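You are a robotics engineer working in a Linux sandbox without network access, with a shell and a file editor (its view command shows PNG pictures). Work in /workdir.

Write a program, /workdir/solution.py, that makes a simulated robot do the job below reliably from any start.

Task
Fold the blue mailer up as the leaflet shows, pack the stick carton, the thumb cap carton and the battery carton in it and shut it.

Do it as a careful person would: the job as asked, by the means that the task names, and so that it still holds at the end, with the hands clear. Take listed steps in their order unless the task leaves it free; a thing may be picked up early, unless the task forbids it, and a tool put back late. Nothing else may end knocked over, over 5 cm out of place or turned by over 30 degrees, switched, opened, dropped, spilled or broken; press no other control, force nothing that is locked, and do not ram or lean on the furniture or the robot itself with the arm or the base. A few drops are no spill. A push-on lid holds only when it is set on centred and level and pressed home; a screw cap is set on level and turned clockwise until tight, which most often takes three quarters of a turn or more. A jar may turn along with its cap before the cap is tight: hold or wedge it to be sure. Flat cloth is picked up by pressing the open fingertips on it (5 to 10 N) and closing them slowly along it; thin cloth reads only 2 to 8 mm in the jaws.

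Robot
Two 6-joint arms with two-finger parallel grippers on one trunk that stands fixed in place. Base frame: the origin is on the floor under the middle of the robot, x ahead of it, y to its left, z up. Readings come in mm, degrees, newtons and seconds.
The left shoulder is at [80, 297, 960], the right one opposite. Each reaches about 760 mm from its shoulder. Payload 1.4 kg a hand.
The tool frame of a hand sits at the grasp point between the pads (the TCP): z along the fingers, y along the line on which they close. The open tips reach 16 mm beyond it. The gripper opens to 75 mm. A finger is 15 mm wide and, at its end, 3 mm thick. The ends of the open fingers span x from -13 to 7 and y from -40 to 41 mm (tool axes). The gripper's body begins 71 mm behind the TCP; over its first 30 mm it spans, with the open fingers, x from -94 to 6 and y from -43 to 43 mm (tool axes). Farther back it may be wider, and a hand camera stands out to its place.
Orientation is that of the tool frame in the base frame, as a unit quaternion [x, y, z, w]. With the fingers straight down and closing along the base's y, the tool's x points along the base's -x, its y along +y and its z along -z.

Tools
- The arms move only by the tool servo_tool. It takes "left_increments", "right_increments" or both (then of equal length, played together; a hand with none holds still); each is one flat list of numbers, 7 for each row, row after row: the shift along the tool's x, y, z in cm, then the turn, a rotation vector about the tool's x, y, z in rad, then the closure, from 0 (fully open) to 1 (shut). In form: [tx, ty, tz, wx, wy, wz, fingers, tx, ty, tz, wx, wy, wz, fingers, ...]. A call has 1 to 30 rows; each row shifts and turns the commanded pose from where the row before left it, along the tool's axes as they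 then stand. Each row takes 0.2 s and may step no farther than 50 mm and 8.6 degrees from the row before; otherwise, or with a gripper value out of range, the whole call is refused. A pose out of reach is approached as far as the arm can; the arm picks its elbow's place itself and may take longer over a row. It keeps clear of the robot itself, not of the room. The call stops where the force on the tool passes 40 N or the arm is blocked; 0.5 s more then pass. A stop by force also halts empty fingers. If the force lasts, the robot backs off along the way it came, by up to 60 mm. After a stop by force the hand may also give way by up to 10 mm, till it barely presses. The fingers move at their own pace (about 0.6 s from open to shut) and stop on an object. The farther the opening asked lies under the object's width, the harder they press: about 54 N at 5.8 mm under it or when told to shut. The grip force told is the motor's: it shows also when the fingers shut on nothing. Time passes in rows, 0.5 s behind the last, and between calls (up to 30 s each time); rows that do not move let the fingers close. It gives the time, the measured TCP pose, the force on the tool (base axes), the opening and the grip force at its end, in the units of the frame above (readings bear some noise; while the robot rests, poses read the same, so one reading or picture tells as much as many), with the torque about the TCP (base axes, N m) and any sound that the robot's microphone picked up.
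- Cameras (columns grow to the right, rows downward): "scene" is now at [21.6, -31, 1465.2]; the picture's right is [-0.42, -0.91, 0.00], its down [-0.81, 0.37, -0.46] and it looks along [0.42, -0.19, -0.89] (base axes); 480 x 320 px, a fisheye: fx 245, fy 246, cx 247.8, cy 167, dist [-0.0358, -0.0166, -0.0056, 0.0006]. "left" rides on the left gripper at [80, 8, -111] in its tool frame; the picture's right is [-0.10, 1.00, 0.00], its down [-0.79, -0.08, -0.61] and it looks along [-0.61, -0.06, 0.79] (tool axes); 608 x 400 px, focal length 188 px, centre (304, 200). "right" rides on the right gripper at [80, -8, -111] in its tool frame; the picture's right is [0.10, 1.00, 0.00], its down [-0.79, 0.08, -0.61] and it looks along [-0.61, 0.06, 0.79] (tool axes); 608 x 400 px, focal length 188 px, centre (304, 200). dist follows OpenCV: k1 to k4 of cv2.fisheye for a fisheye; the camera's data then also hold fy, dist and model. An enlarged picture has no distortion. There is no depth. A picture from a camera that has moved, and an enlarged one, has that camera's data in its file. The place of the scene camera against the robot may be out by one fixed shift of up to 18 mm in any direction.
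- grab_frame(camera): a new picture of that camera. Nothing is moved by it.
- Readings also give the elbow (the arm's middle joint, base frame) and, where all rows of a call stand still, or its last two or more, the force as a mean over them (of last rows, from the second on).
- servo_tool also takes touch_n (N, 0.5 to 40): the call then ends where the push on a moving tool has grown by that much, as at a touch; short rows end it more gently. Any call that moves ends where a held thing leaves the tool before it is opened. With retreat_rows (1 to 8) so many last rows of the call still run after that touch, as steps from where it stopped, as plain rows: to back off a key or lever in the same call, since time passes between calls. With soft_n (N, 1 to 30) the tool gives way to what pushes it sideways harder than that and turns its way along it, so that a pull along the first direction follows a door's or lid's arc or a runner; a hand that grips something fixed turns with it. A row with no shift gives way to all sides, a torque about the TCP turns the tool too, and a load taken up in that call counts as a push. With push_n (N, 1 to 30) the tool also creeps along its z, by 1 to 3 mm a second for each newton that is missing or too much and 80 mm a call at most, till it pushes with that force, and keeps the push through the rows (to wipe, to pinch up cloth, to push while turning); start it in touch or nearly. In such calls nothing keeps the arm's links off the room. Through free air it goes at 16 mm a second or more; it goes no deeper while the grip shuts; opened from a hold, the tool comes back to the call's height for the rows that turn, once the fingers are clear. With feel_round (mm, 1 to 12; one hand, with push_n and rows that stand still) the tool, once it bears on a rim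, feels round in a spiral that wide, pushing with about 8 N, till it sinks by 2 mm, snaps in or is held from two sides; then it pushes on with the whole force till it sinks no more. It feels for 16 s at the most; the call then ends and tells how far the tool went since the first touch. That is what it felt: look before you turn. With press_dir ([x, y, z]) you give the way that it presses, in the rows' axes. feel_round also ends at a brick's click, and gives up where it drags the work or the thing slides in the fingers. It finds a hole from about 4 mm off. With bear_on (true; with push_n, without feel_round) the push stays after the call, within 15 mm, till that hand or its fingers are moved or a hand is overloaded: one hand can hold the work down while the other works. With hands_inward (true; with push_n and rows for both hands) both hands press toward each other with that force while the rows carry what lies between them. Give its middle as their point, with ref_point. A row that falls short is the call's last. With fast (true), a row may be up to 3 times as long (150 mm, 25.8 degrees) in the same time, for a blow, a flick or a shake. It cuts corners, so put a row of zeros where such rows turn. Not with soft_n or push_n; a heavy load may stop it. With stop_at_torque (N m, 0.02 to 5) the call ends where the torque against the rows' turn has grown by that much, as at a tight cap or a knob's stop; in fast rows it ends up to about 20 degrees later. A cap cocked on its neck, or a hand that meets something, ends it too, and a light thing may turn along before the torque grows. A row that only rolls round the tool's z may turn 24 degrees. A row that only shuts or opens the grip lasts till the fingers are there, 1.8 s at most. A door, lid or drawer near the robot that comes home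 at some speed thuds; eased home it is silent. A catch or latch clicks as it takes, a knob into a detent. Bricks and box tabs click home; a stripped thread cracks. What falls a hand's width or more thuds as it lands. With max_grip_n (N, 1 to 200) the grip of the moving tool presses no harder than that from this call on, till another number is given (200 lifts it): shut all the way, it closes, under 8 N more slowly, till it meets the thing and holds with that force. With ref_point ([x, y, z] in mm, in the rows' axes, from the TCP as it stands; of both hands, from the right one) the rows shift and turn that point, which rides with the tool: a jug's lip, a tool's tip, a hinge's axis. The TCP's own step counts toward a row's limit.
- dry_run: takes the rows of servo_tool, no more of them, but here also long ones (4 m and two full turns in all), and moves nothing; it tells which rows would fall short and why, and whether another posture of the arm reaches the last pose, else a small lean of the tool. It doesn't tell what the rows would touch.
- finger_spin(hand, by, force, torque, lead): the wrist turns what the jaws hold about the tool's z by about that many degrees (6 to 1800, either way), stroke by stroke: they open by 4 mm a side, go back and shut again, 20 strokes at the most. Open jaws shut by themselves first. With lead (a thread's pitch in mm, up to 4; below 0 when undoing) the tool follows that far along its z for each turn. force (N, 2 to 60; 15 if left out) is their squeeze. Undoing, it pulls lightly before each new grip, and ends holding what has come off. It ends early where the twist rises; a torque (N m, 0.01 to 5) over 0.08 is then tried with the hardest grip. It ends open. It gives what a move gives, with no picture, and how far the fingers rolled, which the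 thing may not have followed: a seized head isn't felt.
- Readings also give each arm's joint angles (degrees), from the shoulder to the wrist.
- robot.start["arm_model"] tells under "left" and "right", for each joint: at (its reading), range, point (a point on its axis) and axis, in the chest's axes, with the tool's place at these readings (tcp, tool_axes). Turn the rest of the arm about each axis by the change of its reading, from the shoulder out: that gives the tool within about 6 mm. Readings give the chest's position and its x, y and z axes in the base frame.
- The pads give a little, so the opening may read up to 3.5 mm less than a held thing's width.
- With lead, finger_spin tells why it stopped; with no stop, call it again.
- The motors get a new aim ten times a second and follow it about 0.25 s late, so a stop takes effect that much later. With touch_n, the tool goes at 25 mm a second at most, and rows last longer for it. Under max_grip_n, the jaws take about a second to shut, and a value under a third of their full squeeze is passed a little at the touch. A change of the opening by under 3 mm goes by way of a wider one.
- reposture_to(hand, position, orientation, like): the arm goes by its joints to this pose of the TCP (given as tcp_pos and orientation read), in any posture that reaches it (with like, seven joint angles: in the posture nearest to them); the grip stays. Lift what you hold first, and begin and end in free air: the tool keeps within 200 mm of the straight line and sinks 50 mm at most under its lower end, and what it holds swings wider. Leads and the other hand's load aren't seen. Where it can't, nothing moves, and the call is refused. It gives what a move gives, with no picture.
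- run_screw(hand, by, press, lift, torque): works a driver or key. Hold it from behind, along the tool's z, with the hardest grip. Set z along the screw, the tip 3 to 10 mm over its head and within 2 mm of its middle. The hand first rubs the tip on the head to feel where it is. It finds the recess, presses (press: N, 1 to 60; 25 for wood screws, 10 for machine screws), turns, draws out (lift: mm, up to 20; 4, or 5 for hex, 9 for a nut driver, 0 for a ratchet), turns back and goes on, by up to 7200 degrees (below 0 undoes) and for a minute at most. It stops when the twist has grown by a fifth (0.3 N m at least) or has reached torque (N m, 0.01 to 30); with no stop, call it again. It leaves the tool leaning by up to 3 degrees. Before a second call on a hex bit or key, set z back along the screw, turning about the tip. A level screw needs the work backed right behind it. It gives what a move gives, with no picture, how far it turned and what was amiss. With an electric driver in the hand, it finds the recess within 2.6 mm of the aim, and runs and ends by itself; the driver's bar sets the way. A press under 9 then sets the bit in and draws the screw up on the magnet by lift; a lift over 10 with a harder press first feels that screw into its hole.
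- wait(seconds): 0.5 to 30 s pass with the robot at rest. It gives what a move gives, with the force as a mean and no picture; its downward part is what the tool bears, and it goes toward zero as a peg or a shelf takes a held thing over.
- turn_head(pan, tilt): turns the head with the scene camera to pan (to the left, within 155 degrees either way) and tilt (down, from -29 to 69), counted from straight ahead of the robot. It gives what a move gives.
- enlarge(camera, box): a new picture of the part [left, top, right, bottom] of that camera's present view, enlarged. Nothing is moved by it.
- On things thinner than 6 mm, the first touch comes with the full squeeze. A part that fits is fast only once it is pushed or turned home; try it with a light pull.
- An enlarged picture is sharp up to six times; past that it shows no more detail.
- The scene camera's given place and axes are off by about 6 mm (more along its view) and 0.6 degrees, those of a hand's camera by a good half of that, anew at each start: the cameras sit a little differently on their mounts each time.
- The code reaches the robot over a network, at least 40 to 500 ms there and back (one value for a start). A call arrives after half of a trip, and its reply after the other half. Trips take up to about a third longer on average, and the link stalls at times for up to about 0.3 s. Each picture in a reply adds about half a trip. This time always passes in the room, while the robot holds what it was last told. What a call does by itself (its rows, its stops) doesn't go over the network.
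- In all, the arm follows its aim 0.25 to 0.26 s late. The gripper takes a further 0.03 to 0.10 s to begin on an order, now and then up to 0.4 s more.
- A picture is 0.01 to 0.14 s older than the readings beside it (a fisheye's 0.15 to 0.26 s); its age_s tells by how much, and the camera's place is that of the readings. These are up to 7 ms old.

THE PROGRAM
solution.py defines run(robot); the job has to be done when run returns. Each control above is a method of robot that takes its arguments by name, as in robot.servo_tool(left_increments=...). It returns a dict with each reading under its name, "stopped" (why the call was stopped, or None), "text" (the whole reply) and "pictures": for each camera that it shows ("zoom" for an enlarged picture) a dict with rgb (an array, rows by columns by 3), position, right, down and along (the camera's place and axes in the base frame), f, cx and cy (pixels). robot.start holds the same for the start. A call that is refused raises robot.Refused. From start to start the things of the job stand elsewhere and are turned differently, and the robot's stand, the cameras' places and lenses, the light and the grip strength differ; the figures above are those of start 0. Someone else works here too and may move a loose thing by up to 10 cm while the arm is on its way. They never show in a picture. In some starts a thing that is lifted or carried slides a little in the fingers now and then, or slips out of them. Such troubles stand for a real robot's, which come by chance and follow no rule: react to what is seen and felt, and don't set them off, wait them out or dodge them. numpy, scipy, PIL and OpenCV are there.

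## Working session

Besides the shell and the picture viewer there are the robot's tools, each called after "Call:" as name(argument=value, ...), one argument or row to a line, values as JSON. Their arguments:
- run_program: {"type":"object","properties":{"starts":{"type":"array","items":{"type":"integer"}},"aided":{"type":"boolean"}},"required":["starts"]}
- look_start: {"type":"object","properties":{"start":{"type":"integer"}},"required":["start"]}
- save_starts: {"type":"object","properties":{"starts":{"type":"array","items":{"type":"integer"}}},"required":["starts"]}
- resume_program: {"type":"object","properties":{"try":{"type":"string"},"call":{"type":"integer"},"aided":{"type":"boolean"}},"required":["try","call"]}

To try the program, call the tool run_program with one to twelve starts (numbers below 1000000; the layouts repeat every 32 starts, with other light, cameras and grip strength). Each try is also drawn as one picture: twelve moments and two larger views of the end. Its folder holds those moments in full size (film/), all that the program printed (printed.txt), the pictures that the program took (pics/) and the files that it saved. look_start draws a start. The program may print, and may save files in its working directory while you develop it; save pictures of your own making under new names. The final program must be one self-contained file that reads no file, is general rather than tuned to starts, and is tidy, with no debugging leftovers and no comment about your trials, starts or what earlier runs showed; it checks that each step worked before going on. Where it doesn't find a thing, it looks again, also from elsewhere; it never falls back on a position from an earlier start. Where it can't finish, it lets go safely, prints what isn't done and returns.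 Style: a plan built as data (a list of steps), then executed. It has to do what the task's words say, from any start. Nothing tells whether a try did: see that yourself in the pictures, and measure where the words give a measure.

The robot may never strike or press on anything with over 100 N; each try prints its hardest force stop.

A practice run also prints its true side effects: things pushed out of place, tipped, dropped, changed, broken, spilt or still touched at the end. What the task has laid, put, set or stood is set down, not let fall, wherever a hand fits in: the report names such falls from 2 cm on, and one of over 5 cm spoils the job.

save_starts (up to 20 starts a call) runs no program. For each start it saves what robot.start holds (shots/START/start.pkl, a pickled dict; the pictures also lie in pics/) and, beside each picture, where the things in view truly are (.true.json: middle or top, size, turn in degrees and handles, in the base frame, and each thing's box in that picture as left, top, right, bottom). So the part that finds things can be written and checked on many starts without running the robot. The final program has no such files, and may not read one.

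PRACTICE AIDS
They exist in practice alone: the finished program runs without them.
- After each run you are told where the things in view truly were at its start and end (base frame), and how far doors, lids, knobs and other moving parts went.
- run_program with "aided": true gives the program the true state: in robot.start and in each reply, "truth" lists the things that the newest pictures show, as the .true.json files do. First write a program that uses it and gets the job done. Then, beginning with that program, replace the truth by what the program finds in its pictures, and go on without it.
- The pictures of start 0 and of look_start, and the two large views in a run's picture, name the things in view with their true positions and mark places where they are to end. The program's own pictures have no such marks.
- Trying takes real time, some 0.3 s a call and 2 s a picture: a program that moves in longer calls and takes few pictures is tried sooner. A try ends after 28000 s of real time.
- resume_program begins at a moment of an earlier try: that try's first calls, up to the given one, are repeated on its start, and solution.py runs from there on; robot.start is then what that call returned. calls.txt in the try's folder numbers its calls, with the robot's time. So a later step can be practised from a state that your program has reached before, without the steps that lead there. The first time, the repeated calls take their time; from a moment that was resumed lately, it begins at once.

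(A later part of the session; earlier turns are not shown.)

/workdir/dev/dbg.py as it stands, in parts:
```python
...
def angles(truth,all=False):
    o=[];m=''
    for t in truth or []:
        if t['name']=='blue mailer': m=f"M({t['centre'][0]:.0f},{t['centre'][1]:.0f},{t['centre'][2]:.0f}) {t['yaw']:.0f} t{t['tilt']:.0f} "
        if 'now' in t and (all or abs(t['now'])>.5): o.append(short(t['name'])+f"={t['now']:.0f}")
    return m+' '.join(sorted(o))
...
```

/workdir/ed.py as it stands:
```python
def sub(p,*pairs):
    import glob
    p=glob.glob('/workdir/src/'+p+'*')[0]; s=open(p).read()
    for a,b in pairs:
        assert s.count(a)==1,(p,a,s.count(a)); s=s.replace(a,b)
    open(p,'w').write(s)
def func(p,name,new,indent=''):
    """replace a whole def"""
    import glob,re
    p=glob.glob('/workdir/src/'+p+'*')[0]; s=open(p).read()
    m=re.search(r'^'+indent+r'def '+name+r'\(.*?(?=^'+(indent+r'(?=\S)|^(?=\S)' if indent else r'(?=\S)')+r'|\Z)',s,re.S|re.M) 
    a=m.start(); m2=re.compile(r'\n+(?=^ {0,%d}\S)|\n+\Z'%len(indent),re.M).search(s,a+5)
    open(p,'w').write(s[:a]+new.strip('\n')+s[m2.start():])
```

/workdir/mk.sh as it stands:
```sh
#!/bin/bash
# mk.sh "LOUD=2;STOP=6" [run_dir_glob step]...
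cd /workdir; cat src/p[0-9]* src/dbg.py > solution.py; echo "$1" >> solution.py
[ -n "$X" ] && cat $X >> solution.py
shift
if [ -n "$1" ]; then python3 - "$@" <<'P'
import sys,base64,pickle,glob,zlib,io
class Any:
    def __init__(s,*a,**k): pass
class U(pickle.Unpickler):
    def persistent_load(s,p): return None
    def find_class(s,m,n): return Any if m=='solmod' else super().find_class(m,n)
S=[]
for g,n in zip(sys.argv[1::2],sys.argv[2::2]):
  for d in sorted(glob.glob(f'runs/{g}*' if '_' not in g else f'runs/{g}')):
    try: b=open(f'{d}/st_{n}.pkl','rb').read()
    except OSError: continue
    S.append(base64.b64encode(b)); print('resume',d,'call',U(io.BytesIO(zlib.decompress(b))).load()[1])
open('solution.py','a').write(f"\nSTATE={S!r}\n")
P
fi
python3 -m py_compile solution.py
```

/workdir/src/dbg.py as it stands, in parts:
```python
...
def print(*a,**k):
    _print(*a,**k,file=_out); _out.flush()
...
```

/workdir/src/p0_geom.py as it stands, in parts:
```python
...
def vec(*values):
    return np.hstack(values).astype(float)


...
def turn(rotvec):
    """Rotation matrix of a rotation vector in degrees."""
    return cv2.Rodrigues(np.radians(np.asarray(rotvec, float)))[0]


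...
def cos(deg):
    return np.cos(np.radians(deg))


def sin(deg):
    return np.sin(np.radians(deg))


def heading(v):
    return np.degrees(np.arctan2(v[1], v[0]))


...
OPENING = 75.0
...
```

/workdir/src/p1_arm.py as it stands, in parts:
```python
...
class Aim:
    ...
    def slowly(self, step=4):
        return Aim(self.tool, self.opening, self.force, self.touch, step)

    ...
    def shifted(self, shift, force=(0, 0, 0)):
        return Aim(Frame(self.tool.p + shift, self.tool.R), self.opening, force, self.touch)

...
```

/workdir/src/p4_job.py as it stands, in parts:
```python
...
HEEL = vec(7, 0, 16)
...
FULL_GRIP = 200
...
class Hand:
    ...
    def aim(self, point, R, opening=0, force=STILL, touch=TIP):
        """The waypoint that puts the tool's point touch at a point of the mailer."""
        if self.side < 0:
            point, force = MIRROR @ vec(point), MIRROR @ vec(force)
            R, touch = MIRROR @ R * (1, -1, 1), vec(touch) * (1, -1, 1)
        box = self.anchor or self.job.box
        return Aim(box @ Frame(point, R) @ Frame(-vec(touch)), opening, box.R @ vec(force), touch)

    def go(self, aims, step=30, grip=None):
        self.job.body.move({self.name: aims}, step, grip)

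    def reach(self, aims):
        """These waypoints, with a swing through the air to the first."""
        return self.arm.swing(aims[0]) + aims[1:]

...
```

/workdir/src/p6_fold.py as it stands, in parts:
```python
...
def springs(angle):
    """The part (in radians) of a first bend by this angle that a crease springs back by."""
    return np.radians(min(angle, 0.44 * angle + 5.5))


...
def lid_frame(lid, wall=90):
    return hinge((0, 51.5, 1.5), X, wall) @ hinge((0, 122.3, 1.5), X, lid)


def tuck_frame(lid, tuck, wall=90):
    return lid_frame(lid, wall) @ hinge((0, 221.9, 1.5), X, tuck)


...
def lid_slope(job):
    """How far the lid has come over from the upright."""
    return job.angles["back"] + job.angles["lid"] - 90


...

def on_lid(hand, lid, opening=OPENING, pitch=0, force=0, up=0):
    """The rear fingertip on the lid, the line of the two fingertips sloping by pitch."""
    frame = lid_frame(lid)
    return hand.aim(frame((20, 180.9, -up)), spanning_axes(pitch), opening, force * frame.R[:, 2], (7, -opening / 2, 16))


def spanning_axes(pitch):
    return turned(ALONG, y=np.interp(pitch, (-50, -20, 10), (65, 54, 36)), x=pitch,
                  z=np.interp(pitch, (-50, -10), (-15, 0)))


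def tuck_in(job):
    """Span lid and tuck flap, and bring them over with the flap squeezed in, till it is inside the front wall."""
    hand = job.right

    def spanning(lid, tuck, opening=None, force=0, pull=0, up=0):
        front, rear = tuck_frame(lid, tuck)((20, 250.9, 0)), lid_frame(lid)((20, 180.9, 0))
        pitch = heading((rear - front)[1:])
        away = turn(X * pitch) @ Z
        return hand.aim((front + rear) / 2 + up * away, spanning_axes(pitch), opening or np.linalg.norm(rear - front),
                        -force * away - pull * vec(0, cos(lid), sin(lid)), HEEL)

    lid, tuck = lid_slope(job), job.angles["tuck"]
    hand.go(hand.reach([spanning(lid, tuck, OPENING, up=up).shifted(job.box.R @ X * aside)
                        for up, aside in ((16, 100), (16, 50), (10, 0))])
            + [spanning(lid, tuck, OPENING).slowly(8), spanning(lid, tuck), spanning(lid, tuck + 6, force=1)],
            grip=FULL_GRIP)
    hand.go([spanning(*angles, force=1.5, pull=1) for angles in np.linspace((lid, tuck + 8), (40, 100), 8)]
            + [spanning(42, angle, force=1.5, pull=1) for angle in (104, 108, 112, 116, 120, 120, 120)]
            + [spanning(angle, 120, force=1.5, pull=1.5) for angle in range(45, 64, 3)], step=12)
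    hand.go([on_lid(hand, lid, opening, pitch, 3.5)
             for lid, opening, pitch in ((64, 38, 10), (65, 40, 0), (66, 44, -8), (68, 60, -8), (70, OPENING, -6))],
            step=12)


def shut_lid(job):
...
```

```bash
cd /workdir; for d in runs/101_start*; do echo == $d; grep -n "fold the tuck flap c" $d/log.txt | head -1 >/dev/null && sed -n '/fold_tuck/,$p' $d/log.txt | grep -E "TF=|shut_lid|^2[0-9] |!|>>" | cut -c1-130 | head -24; done; ls runs | grep -E "^10[23]"; tail -30 runs/103_start9/log.txt | cut -c1-170
```

```text
== runs/101_start0
  ! failed 395 the fingers have not got the card ['fold_tuck:1600', 'take:857', 'bear_down:869'] M(373,102,27) 
    look 403 e(-1,2,-1) TF=2/0 BW=83/83 L=-21/-20 mis3658
  ! check 403 M(373,102,27) 
      410 r fold_tuck  [ 1. -5. 13.] F [0. 1. 3.] w3.6 M(397,13,0) FW=91 TF=26
      411 r fold_tuck  [ 7. -2. -9.] F [-0. -1.  3.] w2.9 M(398,13,1) L=-51 TF=138
      413 r fold_tuck  [-3.  1.  4.] F [-3.  2.  0.] w29.9 M(399,13,1) L=1 TF=74
    look 414 e(-0,2,-1) BW=84/83 L=0/1 TF=75/74 mis0
22 fold the tuck flap c414 2715s  M(399,13,1) 
23 fold the right wing c421 2796s  M(399,14,1) 
24 fold the left wing c430 2898s  M(402,14,0) 
    look 434 e(-1,2,-1) L=6/2 TF=74/74 mis3562
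      435 r shut_lid  [2. 3. 0.] F [1. 3. 0.] w59.0 M(403,14,0) L=8 TF=77
   >> 436 stopped in row 26 (right hand): the held thing left the tool; the commanded pose is now the measured one
      437 r shut_lid  [ 1. -6. -5.] F [ 1. -0.  4.] w39.5 M(403,13,0) L=64 TF=115
      438 r shut_lid  [ 6.  7. -6.] F [ 2. -1. 14.] w74.9 M(403,13,0) L=92 TF=88
      440 r shut_lid  [ 4.  2. -3.] F [ 1. -1. -1.] w74.9 M(404,13,0) BW=91 L=79 TF=99
    look 443 e(-1,1,-0) L=91/79 TF=90/99 mis0
25 shut the lid c443 3068s  M(403,13,0) 
END 443 3068s M(403,13,0) BW=91 FW=89 LBE=90 LFE=90 LIW=96 LLW=97 LOW=90 LWT=83 L=79 RBE=89 RFE=90 RIW=92 RLW=97 ROW=90 RWT=87 TF=
== runs/101_start1
      325 r fold_tuck  [  2. -10.  -7.] F [ 2. -3. -0.] w2.1 M(399,24,0) TF=27
      326 r fold_tuck  [6. 4. 2.] F [ 4. -1.  5.] w2.0 M(400,25,0) L=-39 TF=128
      328 r fold_tuck  [-0.  0.  3.] F [-1.  3. -1.] w30.0 M(401,20,-1) BW=86 L=3 TF=67
    look 329 e(-0,1,0) BW=84/86 L=8/3 TF=66/67 mis931
22 fold the tuck flap c329 1857s  M(401,20,-1) 
23 fold the right wing c336 1921s  M(402,20,-1) 
24 fold the left wing c345 2008s  M(404,20,-2) 
    look 349 e(-0,2,0) L=3/2 TF=65/67 mis2315
      350 r shut_lid  [ 2.  1. -0.] F [ 1.  3. -0.] w62.7 M(404,20,-2) 
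   >> 351 stopped in row 27 (right hand): the held thing left the tool; the commanded pose is now the measured one
      352 r shut_lid  [ 1. -3. -3.] F [ 0. -1.  4.] w38.9 M(410,22,-2) L=61 RLW=89 TF=114
      353 r shut_lid  [4. 4. 3.] F [ 3. -2. 19.] w75.0 M(369,24,-11) TF=119
      355 r shut_lid  [ 4.  3. -2.] F [ 1. -2. -2.] w74.8 M(372,24,-10) L=34 TF=77
    look 358 e(0,2,0) L=92/34 TF=90/77 mis970
25 shut the lid c358 2130s  M(372,24,-10) 
END 358 2130s M(372,24,-10) BW=87 FW=91 LBE=90 LFE=90 LIW=92 LLW=94 LOW=90 LWT=87 L=34 RBE=89 RFE=90 RIW=97 RLW=89 ROW=90 RWT=83 T
== runs/101_start10
== runs/101_start13
      362 r fold_tuck  [ 2. -7. -3.] F [-0.  2.  4.] w2.2 M(392,18,0) L=-22 TF=27
      363 r fold_tuck  [ 7.  2. -4.] F [ 2. -0.  5.] w2.2 M(393,19,1) L=-44 TF=133
      365 r fold_tuck  [1. 1. 1.] F [-2.  2. -1.] w30.2 M(392,18,0) L=3 TF=69
    look 366 e(3,-2,-1) BW=84/83 L=0/3 TF=70/69 mis1715
22 fold the tuck flap c366 2398s  M(392,18,0) 
23 fold the right wing c373 2497s  M(393,21,0) 
24 fold the left wing c382 2617s  M(395,22,0) 
    look 386 e(1,2,-0) L=10/1 TF=70/69 mis3900
      387 r shut_lid  [1. 3. 0.] F [-1.  4. -0.] w60.8 M(398,23,1) L=7 TF=76
      389 r shut_lid  [ 0. -5. -2.] F [-0. -1.  4.] w39.2 M(396,22,0) L=62 RLW=89 RWT=95 TF=115
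      390 r shut_lid  [ 8.  5. -7.] F [ 2.  0. 15.] w74.9 M(396,22,0) L=92 TF=88
      392 r shut_lid  [ 5.  2. -0.] F [ 0. -0. -1.] w74.9 M(396,22,0) BW=91 L=88 TF=91
    look 395 e(1,5,0) L=103/88 TF=77/91 mis0
25 shut the lid c395 2758s  M(396,22,0) 
END 395 2759s M(396,22,0) BW=91 FW=89 LBE=90 LFE=90 LIW=93 LLW=97 LOW=90 LWT=87 L=88 RBE=89 RFE=90 RIW=97 RLW=89 ROW=90 RWT=95 TF=
== runs/101_start16
      323 r fold_tuck  [ 6. -9. -8.] F [1. 0. 2.] w2.2 M(395,24,1) TF=23
      324 r fold_tuck  [10.  6.  5.] F [ 1. -0.  4.] w2.2 M(397,25,2) L=-34 TF=126
      326 r fold_tuck  [3. 3. 2.] F [-3.  4. -1.] w30.2 M(396,19,0) L=2 TF=65
    look 327 e(0,2,-0) BW=84/82 L=0/2 TF=64/65 mis1211
22 fold the tuck flap c327 1893s  M(396,19,0) 
23 fold the right wing c334 1963s  M(397,20,0) 
   >> 340 stopped in row 14 (left hand): the held thing left the tool; the commanded pose is now the measured one
  ! check 344 M(401,18,-2) 
  ! check 348 M(400,19,-1) 
24 fold the left wing c358 2194s  M(395,19,0) 
  ! failed 361 the fingertips have slid off the card ['shut_lid:1658', 'take:857', 'bear_down:873'] M(395,19,0) 
  ! check 366 M(395,19,0) 
    look 370 e(1,4,-0) L=6/2 TF=61/63 mis3825
      371 r shut_lid  [13. 16. 12.] F [6. 4. 4.] w63.6 M(405,21,6) t13 LIW=92 LWT=87 RLW=106 TF=83
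   >> 372 stopped in row 28 (right hand): the held thing left the tool; the commanded pose is now the measured one
   >> 373 stopped in row 5 (right hand): the held thing left the tool; the commanded pose is now the measured one
      374 r shut_lid  [ 9. -1. -8.] F [ 3. -0.  2.] w39.2 M(373,63,-36) t3 BW=91 L=22 RLW=139
      375 r shut_lid  [ 20. -24. -27.] F [-0. -1.  9.] w75.0 M(366,73,-44) RLW=96
      377 r shut_lid  [-1.  3.  5.] F [ 0. -0. -2.] w74.8 M(369,76,-43) L=3 TF=75
    look 380 e(-4,33,21) L=118/2 TF=31/75 mis10414
25 shut the lid c380 2376s  M(390,54,-47) 
END 380 2376s M(390,54,-47) BW=91 FW=91 LBE=90 LFE=90 LIW=92 LLW=98 LOW=90 LWT=87 RBE=90 RFE=90 RIW=101 RLW=96 ROW=90 RWT=78 TF=75
== runs/101_start20
  ! failed 318 a pose was out of reach ['fold_tuck:1604', '_go3:1885'] M(394,19,0) 
    look 322 e(1,3,1) TF=-8/0 BW=86/83 L=-32/-23 mis5068
  ! check 322 M(395,18,0) 
   >> 326 right hand out of reach, approached as far as the arm can: row 10 (row 10: joint 4 at its end (1 is at the shoulder); sh
  ! failed 326 a pose was out of reach ['fold_tuck:1604', '_go3:1885'] M(395,18,1) 
    look 330 e(1,3,-0) TF=-10/0 BW=84/83 L=-27/-23 mis5166
  ! check 330 M(396,18,1) 
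   >> 331 stopped in row 4 (left hand): the force on the tool passed its limit at 44 N (the readings are from after the stop); the
  ! failed 331 stopped in row 4 (left hand): the force on the tool passed its limit at 44 N (the readings ['fold_tuck:1600', 'take
    look 335 e(-0,4,1) TF=-14/0 BW=84/83 L=-27/-23 mis4992
  ! check 335 M(391,15,0) 
      339 r fold_tuck  [ 3. -9.  9.] F [ 1. -2.  1.] w4.3 M(393,16,1) L=-26 TF=27
      340 r fold_tuck  [ 9.  2. -2.] F [-1. -1.  3.] w2.2 M(394,17,1) L=-43 TF=132
      342 r fold_tuck  [-1.  3.  3.] F [-2.  2. -1.] w30.1 M(395,16,1) L=3 TF=69
    look 343 e(1,2,0) BW=84/85 L=6/3 TF=68/69 mis1166
22 fold the tuck flap c343 2142s  M(395,16,1) 
23 fold the right wing c350 2235s  M(398,19,2) 
      354 l park  [-7. -6. 15.] F [ 0. -0. -2.] w0.0 M(398,20,1) TF=64
24 fold the left wing c363 2393s  M(400,20,1) 
    look 367 e(1,-3,0) L=6/2 TF=67/64 mis2348
      368 r shut_lid  [ 3.  1. -3.] F [ 0.  1. -0.] w61.6 M(401,20,1) L=9 TF=71
   >> 369 stopped in row 26 (right hand): the held thing left the tool; the commanded pose is now the measured one
      370 r shut_lid  [ 3.  2. -1.] F [1. 2. 3.] w37.4 M(401,19,1) L=59 TF=122
      371 r shut_lid  [ 7.  9. -6.] F [ 3. -2. 15.] w74.5 M(401,19,0) L=92 TF=88
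== runs/101_start22
  ! failed 351 the fingers have not got the card ['fold_tuck:1600', 'take:857', 'bear_down:869'] M(381,97,24) 
    look 359 e(1,3,0) TF=0/0 BW=84/82 L=-21/-20 mis3910
  ! check 359 M(381,97,24) 
      367 r fold_tuck  [-1. -6.  3.] F [-0.  1.  1.] w3.6 M(399,17,1) L=-30 TF=32
      368 r fold_tuck  [ 5.  3. -2.] F [-0. -2.  4.] w2.0 M(400,17,1) L=-42 TF=132
      370 r fold_tuck  [-1.  2.  3.] F [-2.  2. -0.] w30.0 M(400,16,0) L=2 TF=68
    look 371 e(0,2,0) BW=84/82 L=1/2 TF=68/68 mis0
22 fold the tuck flap c371 2543s  M(400,16,0) 
23 fold the right wing c378 2634s  M(400,17,0) 
24 fold the left wing c387 2749s  M(402,17,0) 
    look 391 e(0,3,0) L=-2/2 TF=68/68 mis2495
      392 r shut_lid  [-3.  2. -3.] F [-0.  2. -1.] w61.7 M(402,17,0) TF=72
   >> 393 stopped in row 28 (right hand): the held thing left the tool; the commanded pose is now the measured one
      394 r shut_lid  [  1.  -5. -10.] F [ 1. -1.  3.] w38.3 M(404,16,0) L=68 TF=115
      395 r shut_lid  [ 6.  6. -6.] F [ 2. -1. 16.] w74.9 M(404,16,0) L=92 TF=88
      397 r shut_lid  [ 2.  4. -2.] F [ 0. -2. -2.] w74.9 M(404,16,0) BW=91 L=87 TF=92
    look 400 e(-1,1,0) L=94/87 TF=90/92 mis0
25 shut the lid c400 2873s  M(404,16,0) 
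END 400 2873s M(404,16,0) BW=91 FW=89 LBE=90 LFE=90 LIW=98 LLW=96 LOW=90 LWT=82 L=87 RBE=89 RFE=90 RIW=95 RLW=98 ROW=90 RWT=84 TF=
== runs/101_start25
== runs/101_start29
  ! failed 387 the fingers have not got the tuck flap ['fold_tuck:1608'] M(395,24,0) 
    look 392 e(2,6,0) TF=-25/0 BW=89/83 L=-20/-3 mis6261
  ! check 392 M(396,24,0) 
  ! failed 397 the fingers have not got the tuck flap ['fold_tuck:1608'] M(398,25,1) 
    look 401 e(2,4,1) TF=-25/-0 BW=88/83 L=-18/-1 mis6751
  ! check 401 M(398,25,0) 
      406 r fold_tuck  [ 2. -7. -2.] F [ 1. -0.  3.] w2.1 M(398,25,1) L=-9 TF=14
      407 r fold_tuck  [7. 3. 5.] F [ 4. -3.  4.] w2.1 M(400,26,2) L=-31 TF=126
      409 r fold_tuck  [1. 1. 1.] F [-1.  2. -2.] w30.0 M(399,25,0) LIW=94 LWT=85 TF=67
    look 410 e(1,10,1) BW=88/82 L=0/-31 TF=64/67 mis1310
22 fold the tuck flap c410 2386s  M(399,25,0) 
23 fold the right wing c424 2516s  M(396,25,1) 
24 fold the left wing c433 2621s  M(400,26,1) 
    look 437 e(0,-3,-0) L=-3/-1 TF=64/67 mis4066
      438 r shut_lid  [-0.  0. -2.] F [-0.  3. -1.] w61.9 M(401,25,1) L=4 TF=62
      440 r shut_lid  [ 3. -1. -4.] F [ 0. -1.  5.] w38.6 M(401,25,0) L=63 TF=114
      441 r shut_lid  [ 7.  3. -7.] F [ 2. -0. 15.] w75.0 M(401,24,0) L=92 TF=88
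      443 r shut_lid  [ 5.  3. -1.] F [ 1. -0. -2.] w75.0 M(401,24,0) BW=91
    look 446 e(0,2,1) L=62/91 TF=42/89 mis0
  ! check 446 M(401,24,0) 
  ! check 447 M(401,24,0) 
    look 450 e(2,-1,-0) L=62/91 TF=37/89 mis0
      451 r shut_lid  [ 0.  0. -1.] F [ 2. -0.  2.] w69.3 M(402,24,0) 
      452 r shut_lid  [  6.  -4. -11.] F [1. 0. 3.] w39.5 M(402,23,0) 
== runs/101_start3
== runs/101_start31
      393 r fold_tuck  [-2. -4.  2.] F [0. 2. 3.] w2.2 M(398,21,0) L=-31 TF=36
      394 r fold_tuck  [  5.   3. -13.] F [-0.  0.  1.] w1.9 M(399,21,0) L=-56 TF=141
      396 r fold_tuck  [-2.  5.  1.] F [-2.  1. -1.] w30.1 M(401,22,1) L=2 TF=74
    look 397 e(-2,5,-0) BW=82/83 L=8/2 TF=68/74 mis1111
22 fold the tuck flap c397 2026s  M(401,22,1) 
   >> 404 stopped in row 10 (right hand): the held thing left the tool; the commanded pose is now the measured one
      406 r fold_wing  [-2. -6.  3.] F [ 2. -1.  1.] w55.8 M(394,18,-1) L=-13 RLW=101 TF=67
23 fold the right wing c410 2135s  M(395,19,0) 
24 fold the left wing c427 2307s  M(398,20,0) 
    look 431 e(-1,4,0) L=14/1 TF=67/69 mis2936
      432 r shut_lid  [-0.  4.  4.] F [-1.  2.  1.] w61.8 M(399,20,1) L=7 TF=84
      434 r shut_lid  [ 4. -7. -7.] F [ 1. -5.  5.] w39.2 M(400,20,1) L=66 TF=114
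      435 r shut_lid  [ 7.  4. -6.] F [ 1.  1. 15.] w74.9 M(400,20,1) L=92 TF=88
      437 r shut_lid  [4. 2. 0.] F [-0.  0. -2.] w74.9 M(400,20,1) BW=91 L=78 TF=100
    look 440 e(-1,3,0) L=95/78 TF=90/100 mis0
25 shut the lid c440 2422s  M(400,19,1) 
END 440 2422s M(400,19,1) BW=91 FW=89 LBE=90 LFE=90 LIW=92 LLW=99 LOW=90 LWT=88 L=78 RBE=89 RFE=90 RIW=92 RLW=97 ROW=90 RWT=88 TF=
== runs/101_start9
      362 r fold_tuck  [ 3. -8.  5.] F [-1.  4.  4.] w3.1 M(394,11,1) TF=28
      363 r fold_tuck  [ 8.  0. -6.] F [ 1. -1.  3.] w2.7 M(394,11,1) L=-48 TF=135
      365 r fold_tuck  [ 1. -0.  2.] F [-2.  3. -1.] w29.6 M(394,11,1) L=3 TF=71
    look 366 e(1,-6,-1) BW=82/83 L=0/3 TF=76/71 mis1980
22 fold the tuck flap c366 2091s  M(394,11,1) 
   >> 368 stopped in row 16 (right hand): the held thing left the tool; the commanded pose is now the measured one
23 fold the right wing c373 2178s  M(395,10,1) 
      374 r park  [-1. -2.  2.] F [0. 1. 1.] w0.0 M(395,10,1) BW=91 TF=79
24 fold the left wing c390 2359s  M(398,11,0) 
    look 394 e(-1,12,-0) L=0/0 TF=68/81 mis5683
      395 r shut_lid  [ 1.  0. -4.] F [-0.  2. -0.] w61.6 M(401,11,2) 
      397 r shut_lid  [  4. -11. -11.] F [ 1. -1.  4.] w40.2 M(402,10,2) L=71 TF=114
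      398 r shut_lid  [ 6.  6. -1.] F [ 3. -1. 16.] w74.5 M(402,10,2) L=86 TF=59
      400 r shut_lid  [ 4.  3. -2.] F [ 0.  1. -1.] w74.5 M(402,10,2) BW=91 L=53 TF=66
    look 403 e(-1,1,1) L=75/53 TF=88/66 mis0
  ! check 403 M(402,10,2) 
  ! check 404 M(402,10,2) 
    look 407 e(-1,1,1) L=58/53 TF=60/66 mis0
      408 r shut_lid  [ 1.  1. -2.] F [ 1. -1.  2.] w64.0 M(402,10,2) TF=72
      409 r shut_lid  [  3. -12. -14.] F [ 1. -3.  6.] w39.0 M(407,10,5) L=74 TF=89
      410 r shut_lid  [ 7.  3. -1.] F [ 3. -2. 18.] w74.9 M(407,10,5) L=86 TF=49
      412 r shut_lid  [ 5.  3. -4.] F [-0.  0. -2.] w74.9 M(408,10,5) L=54 TF=64
    look 415 e(-2,1,-0) L=60/54 TF=84/64 mis0
  ! check 415 M(408,9,5) 
102_start1
103_start9tail: cannot open 'runs/103_start9/log.txt' for reading: No such file or directory
```

```bash
cd /workdir; cat > x1.py <<'E'
import numpy as np
k=0.0048*1000 # N mm/deg
def need(d,r,P,rest,tau,Ml):
    # lid frame: u along lid, n closing; C at (99.6,0)
    t=np.array([np.cos(np.radians(tau)),np.sin(np.radians(tau))]); f=np.array([-t[1],t[0]])
    N1=k*(tau-rest)/d; best=9
    C=np.array([99.6,0]); F=C+d*t; R=C-np.array([r,0])
    for T1 in np.linspace(-15,15,601):
        f1=N1*f+T1*t
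        m1=F[0]*f1[1]-F[1]*f1[0]
        N2=(k*Ml-m1)/R[0]
        if N2<=0: continue
        T2=-P-f1[0]
        best=min(best,max(abs(T1)/N1,abs(T2)/N2))
    return best
def run(name,d,r,P,rest,Ml):
    print(name,d,r,P,rest,Ml,' '.join(f'{need(d,r,P,rest,t,Ml):.2f}' for t in (70,75,80,85,90,95,100,105,110,115,120) if t>rest+1))
run('old',40,31.6,2,66,22); run('new',29,41,2,52,20)
for d,r in((40,30),(45,30),(48,25),(50,35),(45,40),(50,45),(55,30),(55,45)):
  for P in (2,3.5):
    run('',d,r,P,58,20)
E
python3 x1.py
```

```text
old 40 31.6 2 66 22 0.89 0.59 0.30 0.33 0.48 0.52 0.51 0.50 0.47 0.44 0.40
new 29 41 2 52 20 0.77 0.80 0.79 0.75 0.71 0.66 0.61 0.56 0.52 0.47 0.43
 40 30 2 58 20 0.52 0.36 0.61 0.66 0.66 0.64 0.61 0.57 0.53 0.48 0.44
 40 30 3.5 58 20 0.97 0.75 0.55 0.32 0.34 0.41 0.42 0.41 0.38 0.36 0.32
 45 30 2 58 20 0.59 0.33 0.53 0.62 0.63 0.62 0.59 0.56 0.52 0.48 0.43
 45 30 3.5 58 20 1.05 0.85 0.66 0.47 0.25 0.32 0.36 0.36 0.35 0.32 0.29
 48 25 2 58 20 0.67 0.41 0.48 0.61 0.63 0.62 0.60 0.56 0.53 0.48 0.44
 48 25 3.5 58 20 1.15 0.91 0.73 0.56 0.37 0.24 0.32 0.34 0.33 0.31 0.29
 50 35 2 58 20 0.65 0.43 0.40 0.55 0.59 0.58 0.56 0.53 0.49 0.45 0.41
 50 35 3.5 58 20 1.11 0.89 0.73 0.58 0.41 0.16 0.27 0.30 0.30 0.28 0.26
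 45 40 2 58 20 0.55 0.31 0.49 0.57 0.59 0.58 0.56 0.52 0.48 0.44 0.40
 45 40 3.5 58 20 1.00 0.80 0.62 0.45 0.23 0.30 0.33 0.34 0.32 0.30 0.28
 50 45 2 58 20 0.61 0.40 0.38 0.52 0.55 0.54 0.52 0.49 0.46 0.42 0.38
 50 45 3.5 58 20 1.03 0.84 0.69 0.54 0.39 0.15 0.26 0.28 0.28 0.26 0.24
 55 30 2 58 20 0.72 0.54 0.26 0.51 0.57 0.57 0.56 0.53 0.50 0.46 0.42
 55 30 3.5 58 20 1.21 1.01 0.83 0.68 0.54 0.39 0.15 0.23 0.25 0.25 0.23
 55 45 2 58 20 0.67 0.48 0.26 0.47 0.52 0.53 0.51 0.49 0.45 0.41 0.38
 55 45 3.5 58 20 1.10 0.91 0.76 0.62 0.50 0.36 0.15 0.22 0.23 0.23 0.21
```

```bash
cd /workdir; cat > /tmp/e.py <<'E'
from ed import *
func('p6','on_lid','''def on_lid(hand, lid, opening=OPENING, pitch=0, force=0, up=0):
    """The rear fingertip on the lid, the line of the two fingertips sloping by pitch."""
    frame = lid_frame(lid)
    return hand.aim(frame((20, 190.9, -up)), spanning_axes(pitch), opening, force * frame.R[:, 2], (7, -opening / 2, 16))
''')
func('p6','tuck_in','''def tuck_in(job):
    """Span lid and tuck flap, and bring them over with the flap squeezed in, till it is inside the front wall."""
    hand = job.right

    def spanning(lid, tuck, opening=None, up=0):
        front, rear = tuck_frame(lid, tuck)((20, 264.9, 0)), lid_frame(lid)((20, 190.9, 0))
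        pitch = heading((rear - front)[1:])
        press = np.clip(0.085 * (tuck - rest), 0, 4) * vec(0, cos(lid), sin(lid))
        over = np.interp(tuck, (rest, rest + 20), (0, 0.7)) * vec(0, -cos(lid), -sin(lid))
        pull = np.linalg.norm(press) * vec(0, sin(lid), -cos(lid))
        return hand.aim((front + rear) / 2 + up * turn(X * pitch) @ Z, spanning_axes(pitch),
                        opening or np.linalg.norm(rear - front), pull + over, HEEL)

    lid, rest = lid_slope(job), job.angles["tuck"]
    hand.go(hand.reach([spanning(lid, rest, OPENING, up).shifted(job.box.R @ X * aside)
                        for up, aside in ((16, 100), (16, 50), (10, 0))])
            + [spanning(lid, rest, OPENING).slowly(8), spanning(lid, rest), spanning(lid, rest + 6)], grip=FULL_GRIP)
    hand.go([spanning(*angles) for angles in np.linspace((lid, rest + 8), (34, 100), 9)]
            + [spanning(36, angle) for angle in (104, 108, 112, 116, 120, 120, 120)], step=12)
    hand.go([spanning(angle, 120) for angle in range(39, 61, 3)], step=12)
    hand.go([on_lid(hand, lid, opening, pitch, 3)
             for lid, opening, pitch in ((61, 38, 16), (62, 37, 6), (64, 38, -4), (66, 42, -10), (68, 60, -10),
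                                         (70, OPENING, -6))], step=12)
''')
E
python3 /tmp/e.py; grep -n "pull = \|pull \*" keep/src_101/p6* src/p6*; cat ed.py
```

```text
keep/src_101/p6_fold.py:379:                        -force * away - pull * vec(0, cos(lid), sin(lid)), (7, -opening / 2 * on_lid, 16))
src/p6_fold.py:467:        pull = np.linalg.norm(press) * vec(0, sin(lid), -cos(lid))
def sub(p,*pairs):
    import glob
    p=glob.glob('/workdir/src/'+p+'*')[0]; s=open(p).read()
    for a,b in pairs:
        assert s.count(a)==1,(p,a,s.count(a)); s=s.replace(a,b)
    open(p,'w').write(s)
def func(p,name,new,indent=''):
    """replace a whole def"""
    import glob,re
    p=glob.glob('/workdir/src/'+p+'*')[0]; s=open(p).read()
    m=re.search(r'^'+indent+r'def '+name+r'\(.*?(?=^'+(indent+r'(?=\S)|^(?=\S)' if indent else r'(?=\S)')+r'|\Z)',s,re.S|re.M) 
    a=m.start(); m2=re.compile(r'\n+(?=^ {0,%d}\S)|\n+\Z'%len(indent),re.M).search(s,a+5)
    open(p,'w').write(s[:a]+new.strip('\n')+s[m2.start():])
```

```bash
cd /workdir; cat > /tmp/e.py <<'E'
from ed import *
sub('p6',('''        press = np.clip(0.085 * (tuck - rest), 0, 4) * vec(0, cos(lid), sin(lid))
        over = np.interp(tuck, (rest, rest + 20), (0, 0.7)) * vec(0, -cos(lid), -sin(lid))
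        pull = np.linalg.norm(press) * vec(0, sin(lid), -cos(lid))
''','''        force = np.clip((tuck - rest) / 45, 0, 1) * lid_frame(lid).R @ vec(0, -3.8, 1.2 * springs(lid))
'''),("pull + over, HEEL)","force, HEEL)"))
E
python3 /tmp/e.py; ./mk.sh "LOUD=2;TRIES=1;SPLIT={'tuck_in':3}" 104_start81 27 104_start87 27 104_start66 27
```

```text
resume runs/104_start81 call 351
resume runs/104_start87 call 359
resume runs/104_start66 call 316
```

Call:
resume_program(
  try="104_start81",
  call=351,
  aided=true,
)

```text
start 81: the program ran to its end; ended at 1021 s after 61 calls; force stops 0; side effects: none; picture: runs/105_start81/film.png
truly, at the start (base frame, mm): blue mailer middle [455.0, 277.0, 741.0], turned -83.0 degrees; stick carton middle [624.0, 29.0, 748.0], turned 82.0 degrees; blue mailer inside top [459.0, 277.0, 743.0], turned -83.0 degrees; thumb cap carton middle [682.0, -84.0, 748.0], turned -150.0 degrees; battery carton middle [593.0, -80.0, 748.0], turned 67.0 degrees; blue mailer front wall middle [369.0, 266.0, 741.0], turned to 0.0 degrees (shut 90.0, open 0.0); blue mailer left front ear middle [357.0, 373.0, 741.0], turned to -0.0 degrees (shut 90.0, open 0.0); blue mailer left outer wall middle [440.0, 400.0, 741.0], turned to -0.0 degrees (shut 90.0, open 0.0); blue mailer right front ear middle [383.0, 159.0, 741.0], turned to -0.0 degrees (shut 90.0, open 0.0); blue mailer left wall top middle [435.0, 438.0, 741.0], turned to -0.0 degrees (shut 90.0, open 0.0); blue mailer back wall middle [542.0, 287.0, 741.0], turned to -0.0 degrees (shut 90.0, open 0.0); blue mailer right outer wall middle [470.0, 154.0, 741.0], turned to -0.0 degrees (shut 90.0, open 0.0); blue mailer left back ear middle [527.0, 394.0,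 741.0], turned to 0.0 degrees (shut 90.0, open 0.0); blue mailer left inner wall middle [431.0, 476.0, 741.0], turned to -0.0 degrees (shut 90.0, open 0.0); blue mailer right wall top middle [475.0, 115.0, 741.0], turned to -0.0 degrees (shut 90.0, open 0.0); blue mailer right back ear middle [553.0, 180.0, 741.0], turned to 0.0 degrees (shut 90.0, open 0.0)
truly, at the end (base frame, mm): blue mailer middle [409.0, 21.0, 741.0], turned -87.0 degrees; stick carton middle [408.0, -4.0, 751.0], turned 3.0 degrees; blue mailer inside top [413.0, 22.0, 743.0], turned -87.0 degrees; thumb cap carton middle [419.0, 23.0, 768.0], turned -177.0 degrees; battery carton middle [403.0, 50.0, 751.0], turned 4.0 degrees; yellow lead middle [452.0, 574.0, 743.0]; blue mailer left wall top middle [404.0, 106.0, 813.0], turned to 89.2 degrees (shut 90.0, open 0.0); blue mailer left front ear middle [375.0, 105.0, 776.0], turned to 89.5 degrees (shut 90.0, open 0.0); yellow plug middle [523.0, 551.0, 746.0], turned -90.0 degrees; blue mailer left outer wall middle [404.0, 110.0, 777.0], turned to 89.6 degrees (shut 90.0, open 0.0); blue mailer left inner wall middle [405.0, 103.0, 778.0], turned to 90.2 degrees (shut 90.0, open 0.0); blue mailer left lid wing middle [407.0, 97.0, 784.0], turned to 92.4 degrees (shut 90.0, open 0.0); blue mailer left back ear middle [432.0, 108.0, 775.0], turned to 89.5 degrees (shut 90.0, open 0.0); yellow plug middle [523.0, 597.0, 746.0], turned -90.0 degrees; black lead middle [451.0, 668.0, 743.0]; blue mailer right wall top middle [414.0, -64.0, 813.0], turned to 81.1 degrees (shut 90.0, open 0.0)
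truly, parts that move: blue mailer front wall turns from 90 (shut) to 0 (open) degrees: 0 at the start, -50.1 to 156.6 on the way, 89.2 at the end; blue mailer left front ear turns from 90 (shut) to 0 (open) degrees: -0 at the start, -57.1 to 163.5 on the way, 89.5 at the end; blue mailer left outer wall turns from 90 (shut) to 0 (open) degrees: -0 at the start, -2.9 to 90.3 on the way, 89.6 at the end; blue mailer right front ear turns from 90 (shut) to 0 (open) degrees: -0 at the start, -57.1 to 163.6 on the way, 89.5 at the end; blue mailer left wall top turns from 90 (shut) to 0 (open) degrees: -0 at the start, -0 to 98.4 on the way, 89.2 at the end; blue mailer back wall turns from 90 (shut) to 0 (open) degrees: -0 at the start, -1.9 to 139.3 on the way, 91 at the end; blue mailer right outer wall turns from 90 (shut) to 0 (open) degrees: -0 at the start, -1.3 to 90.3 on the way, 89.7 at the end; blue mailer left back ear turns from 90 (shut) to 0 (open) degrees: 0 at the start, -2.2 to 137 on the way, 89.5 at the end
END
```

```bash
cd /workdir; cat runs/105*/log.txt | cut -c1-170
```

```text
      352 l bear_down  [ 3.  1. -4.] F [-1.  2. 16.] w0.0 M(405,20,2) BW=91 FW=91 LBE=90 LFE=90 LIW=90 LLW=92 LOW=90 LWT=89 L=19 RLW=96 TF=52
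      355 r tuck_in [122.   8. 178.] [ 1. -0. -1.] F [-1. -3.  1.] w75.0 M(405,21,2) RWT=81
      358 r tuck_in [ 70.   8. 170.] [-1. -1. -1.] F [-0.  2. -0.] w75.0 M(405,21,2) 
      361 r tuck_in [ 20.  -2. 157.] [-0. -0.  0.] F [ 1.  3. -0.] w69.0 M(405,21,2) 
      364 r tuck_in [ 20.  -2. 155.] [ 0. -0.  1.] F [-0. -0. -0.] w66.9 M(405,21,2) TF=57
      367 r tuck_in [ 20.  -6. 147.] [ 1.  2. -2.] F [-1.  1.  0.] w63.0 M(405,21,2) L=28 TF=67
      370 r tuck_in [ 20. -10. 137.] [ 3. -1. -3.] F [-1.  2.  2.] w58.2 M(405,21,2) L=34 TF=84
      373 r tuck_in [ 20. -11. 128.] [ 5. -4. -5.] F [-2.  0.  3.] w50.4 M(405,21,2) L=40 TF=99
      376 r tuck_in [ 20.  -9. 123.] [ 5. -6. -6.] F [-1.  1.  2.] w44.6 M(405,21,2) TF=110
   >> 377 stopped in row 3 (right hand): the held thing left the tool; the commanded pose is now the measured one
      380 r tuck_in [ 20.  -7. 121.] [ 6. -7. -7.] F [ 1. -2.  2.] w40.7 M(409,21,3) L=46
      383 r tuck_in [ 20.  -7. 121.] [ 5. -7. -7.] F [-0. -4.  2.] w40.7 M(409,21,3) 
      386 r tuck_in [ 20. -14. 112.] [ 5. -2. -7.] F [-1.  1.  1.] w40.7 M(409,21,3) L=52 TF=115
      389 r tuck_in [ 20. -19. 101.] [ 5. -1. -6.] F [ 0. -2.  3.] w40.7 M(409,21,3) L=59
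      392 r tuck_in [ 20. -22.  93.] [ 4.  1. -6.] F [-0. -1.  2.] w40.7 M(409,21,3) L=65
      395 r tuck_in [ 20.  -9. 104.] [ 3.  1. -2.] F [ 0. -1.  2.] w37.7 M(409,21,3) TF=108
      398 r tuck_in [ 20. -12.  97.] [ 1.  3. -1.] F [-1.  3.  2.] w75.0 M(409,21,3) L=68
      399 r shut_lid  [ 7. -2. -8.] F [ 1. -1. 15.] w74.5 M(409,21,3) L=92 RFE=90 TF=88
      401 r shut_lid  [ 3.  3. -1.] F [ 0. -1. -1.] w75.0 M(409,21,3) 
      402 l release  [ 4. -4. -6.] F [-0. -1. -2.] w0.0 M(409,21,3) 
      403 l park  [ 1. -2.  6.] F [-1. -2. -2.] w0.0 M(409,21,3) RBE=90 RIW=98 ROW=90
      406 r park  [0. 0. 3.] F [0. 2. 1.] w0.0 M(409,21,3) 
      409 r look_from_side  [ 1.  1. -2.] F [0. 1. 1.] w75.0 M(409,21,3) 
    look 411 e(-2,2,1) BW=92/91 L=92/92 TF=92/88
27 shut the lid c411 237s  M(409,21,3) 
      412 r park  [-0.  0.  0.] F [-1. -1. -1.] w0.0 M(409,21,3) 
28 take the hands away c412 247s  M(409,21,3) 
END 412 247s M(409,21,3) BW=91 FW=89 LBE=90 LFE=90 LIW=90 LLW=92 LOW=90 LWT=89 L=92 RBE=90 RFE=90 RIW=98 RLW=96 ROW=90 RWT=81 TF=88
```

```bash
cd /workdir
for d in runs/104_start*; do echo == $d; sed '/^26 tip/q' $d/log.txt | grep -E "^  !|>>" | grep -v "heard: click" | cut -c1-175; done
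```

```text
== runs/104_start64
  ! failed 55 the battery carton is not where it was ['clear_cartons:1304', '<genexpr>:1304', 'carry_aside:1240'] M(409,176,-29) 
   >> 124 stopped in row 2 (left hand): the force on the tool passed its limit at 40 N (the readings are from after the stop); the
  ! failed 124 stopped in row 2 (left hand): the force on the tool passed its limit at 40 N (the readings ['lift_front:1431', '_go3:2073'] M(373,51,-3) FW=13
   >> 128 left hand out of reach, approached as far as the arm can: row 9 (row 9: joint 4 at its end (1 is at the shoulder); short
   >> 221 stopped in row 9 (left hand): the held thing left the tool; the commanded pose is now the measured one
  ! check 227 M(418,-2,-8) 
  ! check 231 M(418,-1,-8) 
  ! check 240 M(461,52,-42) t21 
  ! check 241 M(462,51,-42) t21 
  ! failed 242 the fingers have not got the card ['roll_side:1638', 'relieve:900', 'take:896'] M(414,7,-64) t22 
  ! check 249 M(361,96,269) t29 
   >> 250 left hand out of reach, approached as far as the arm can: row 22 (row 22: the arm would meet the robot's body; short by 
  ! failed 250 a pose was out of reach ['roll_side:1637', 'raise_back:1573', 'steady:1412'] M(361,96,269) t29 
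   >> 254 left hand out of reach, approached as far as the arm can: row 1 (row 1: the arm would meet the robot's body; short by 22
== runs/104_start66
== runs/104_start68
  ! failed 90 the battery carton is not where it was ['clear_cartons:1305', '<genexpr>:1305', 'draw_near:1277'] M(454,231,14) 
  ! failed 100 the battery carton is not where it was ['clear_cartons:1305', '<genexpr>:1305', 'draw_near:1277'] M(454,231,14) 
  ! failed 110 the battery carton is not where it was ['clear_cartons:1305', '<genexpr>:1305', 'draw_near:1277'] M(454,231,14) 
  ! failed 120 the battery carton is not where it was ['clear_cartons:1305', '<genexpr>:1305', 'draw_near:1277'] M(454,231,14) 
== runs/104_start70
  ! check 236 M(410,14,2) 
  ! check 237 M(410,14,2) 
  ! check 260 M(408,12,4) 
  ! check 261 M(408,12,4) 
  ! check 284 M(405,9,6) 
  ! check 285 M(405,9,6) 
  ! check 308 M(402,6,8) 
== runs/104_start76
  ! failed 42 the stick carton is not in sight ['clear_cartons:1299', 'find_cartons:1290', 'look_for:1007'] M(430,195,-23) 
  ! failed 52 the stick carton is not in sight ['clear_cartons:1299', 'find_cartons:1290', 'look_for:1007'] M(430,195,-23) 
  ! failed 63 the stick carton is not where it was ['clear_cartons:1304', '<genexpr>:1304', 'carry_aside:1240'] M(430,195,-23) 
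  ! failed 76 the stick carton is not in sight ['clear_cartons:1299', 'find_cartons:1290', 'look_for:1007'] M(430,195,-23) 
== runs/104_start81
== runs/104_start83
  ! check 115 M(466,44,102) 
  ! check 116 M(466,44,102) 
  ! check 163 M(389,46,11) 
  ! check 164 M(389,46,11) 
  ! check 199 M(388,47,6) 
  ! check 200 M(388,47,6) 
   >> 358 stopped in row 9 (left hand): the held thing left the tool; the commanded pose is now the measured one
  ! check 364 M(415,18,-7) 
  ! check 368 M(415,18,-7) 
   >> 375 stopped in row 12 (left hand): the force on the tool passed its limit at 40 N (the readings are from after the stop); th
  ! failed 375 stopped in row 12 (left hand): the force on the tool passed its limit at 40 N (the reading ['roll_side:1651', 'lock_side:1667', '_go3:2073'] M(414,17,-8) LIW=97
== runs/104_start87
  ! failed 40 the battery carton is not where it was ['clear_cartons:1304', '<genexpr>:1304', 'carry_aside:1240'] M(428,58,-4) 
  ! failed 50 the battery carton is not where it was ['clear_cartons:1304', '<genexpr>:1304', 'carry_aside:1240'] M(428,58,-4) 
   >> 261 stopped in row 3 (right hand): the held thing left the tool; the commanded pose is now the measured one
  ! failed 262 the battery carton is not in the fingers ['pack:1349', 'check_held:1169'] M(399,98,22) 
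  ! check 270 M(399,98,22) 
== runs/104_start88
   >> 261 stopped in row 30 (right hand): the held thing left the tool; the commanded pose is now the measured one
== runs/104_start91
== runs/104_start92
== runs/104_start94
  ! failed 136 the pad has slipped over the front wall's edge ['lift_front:1434'] M(374,84,1) 
  ! check 335 M(394,19,-2) 
  ! check 336 M(395,19,-2) 
```

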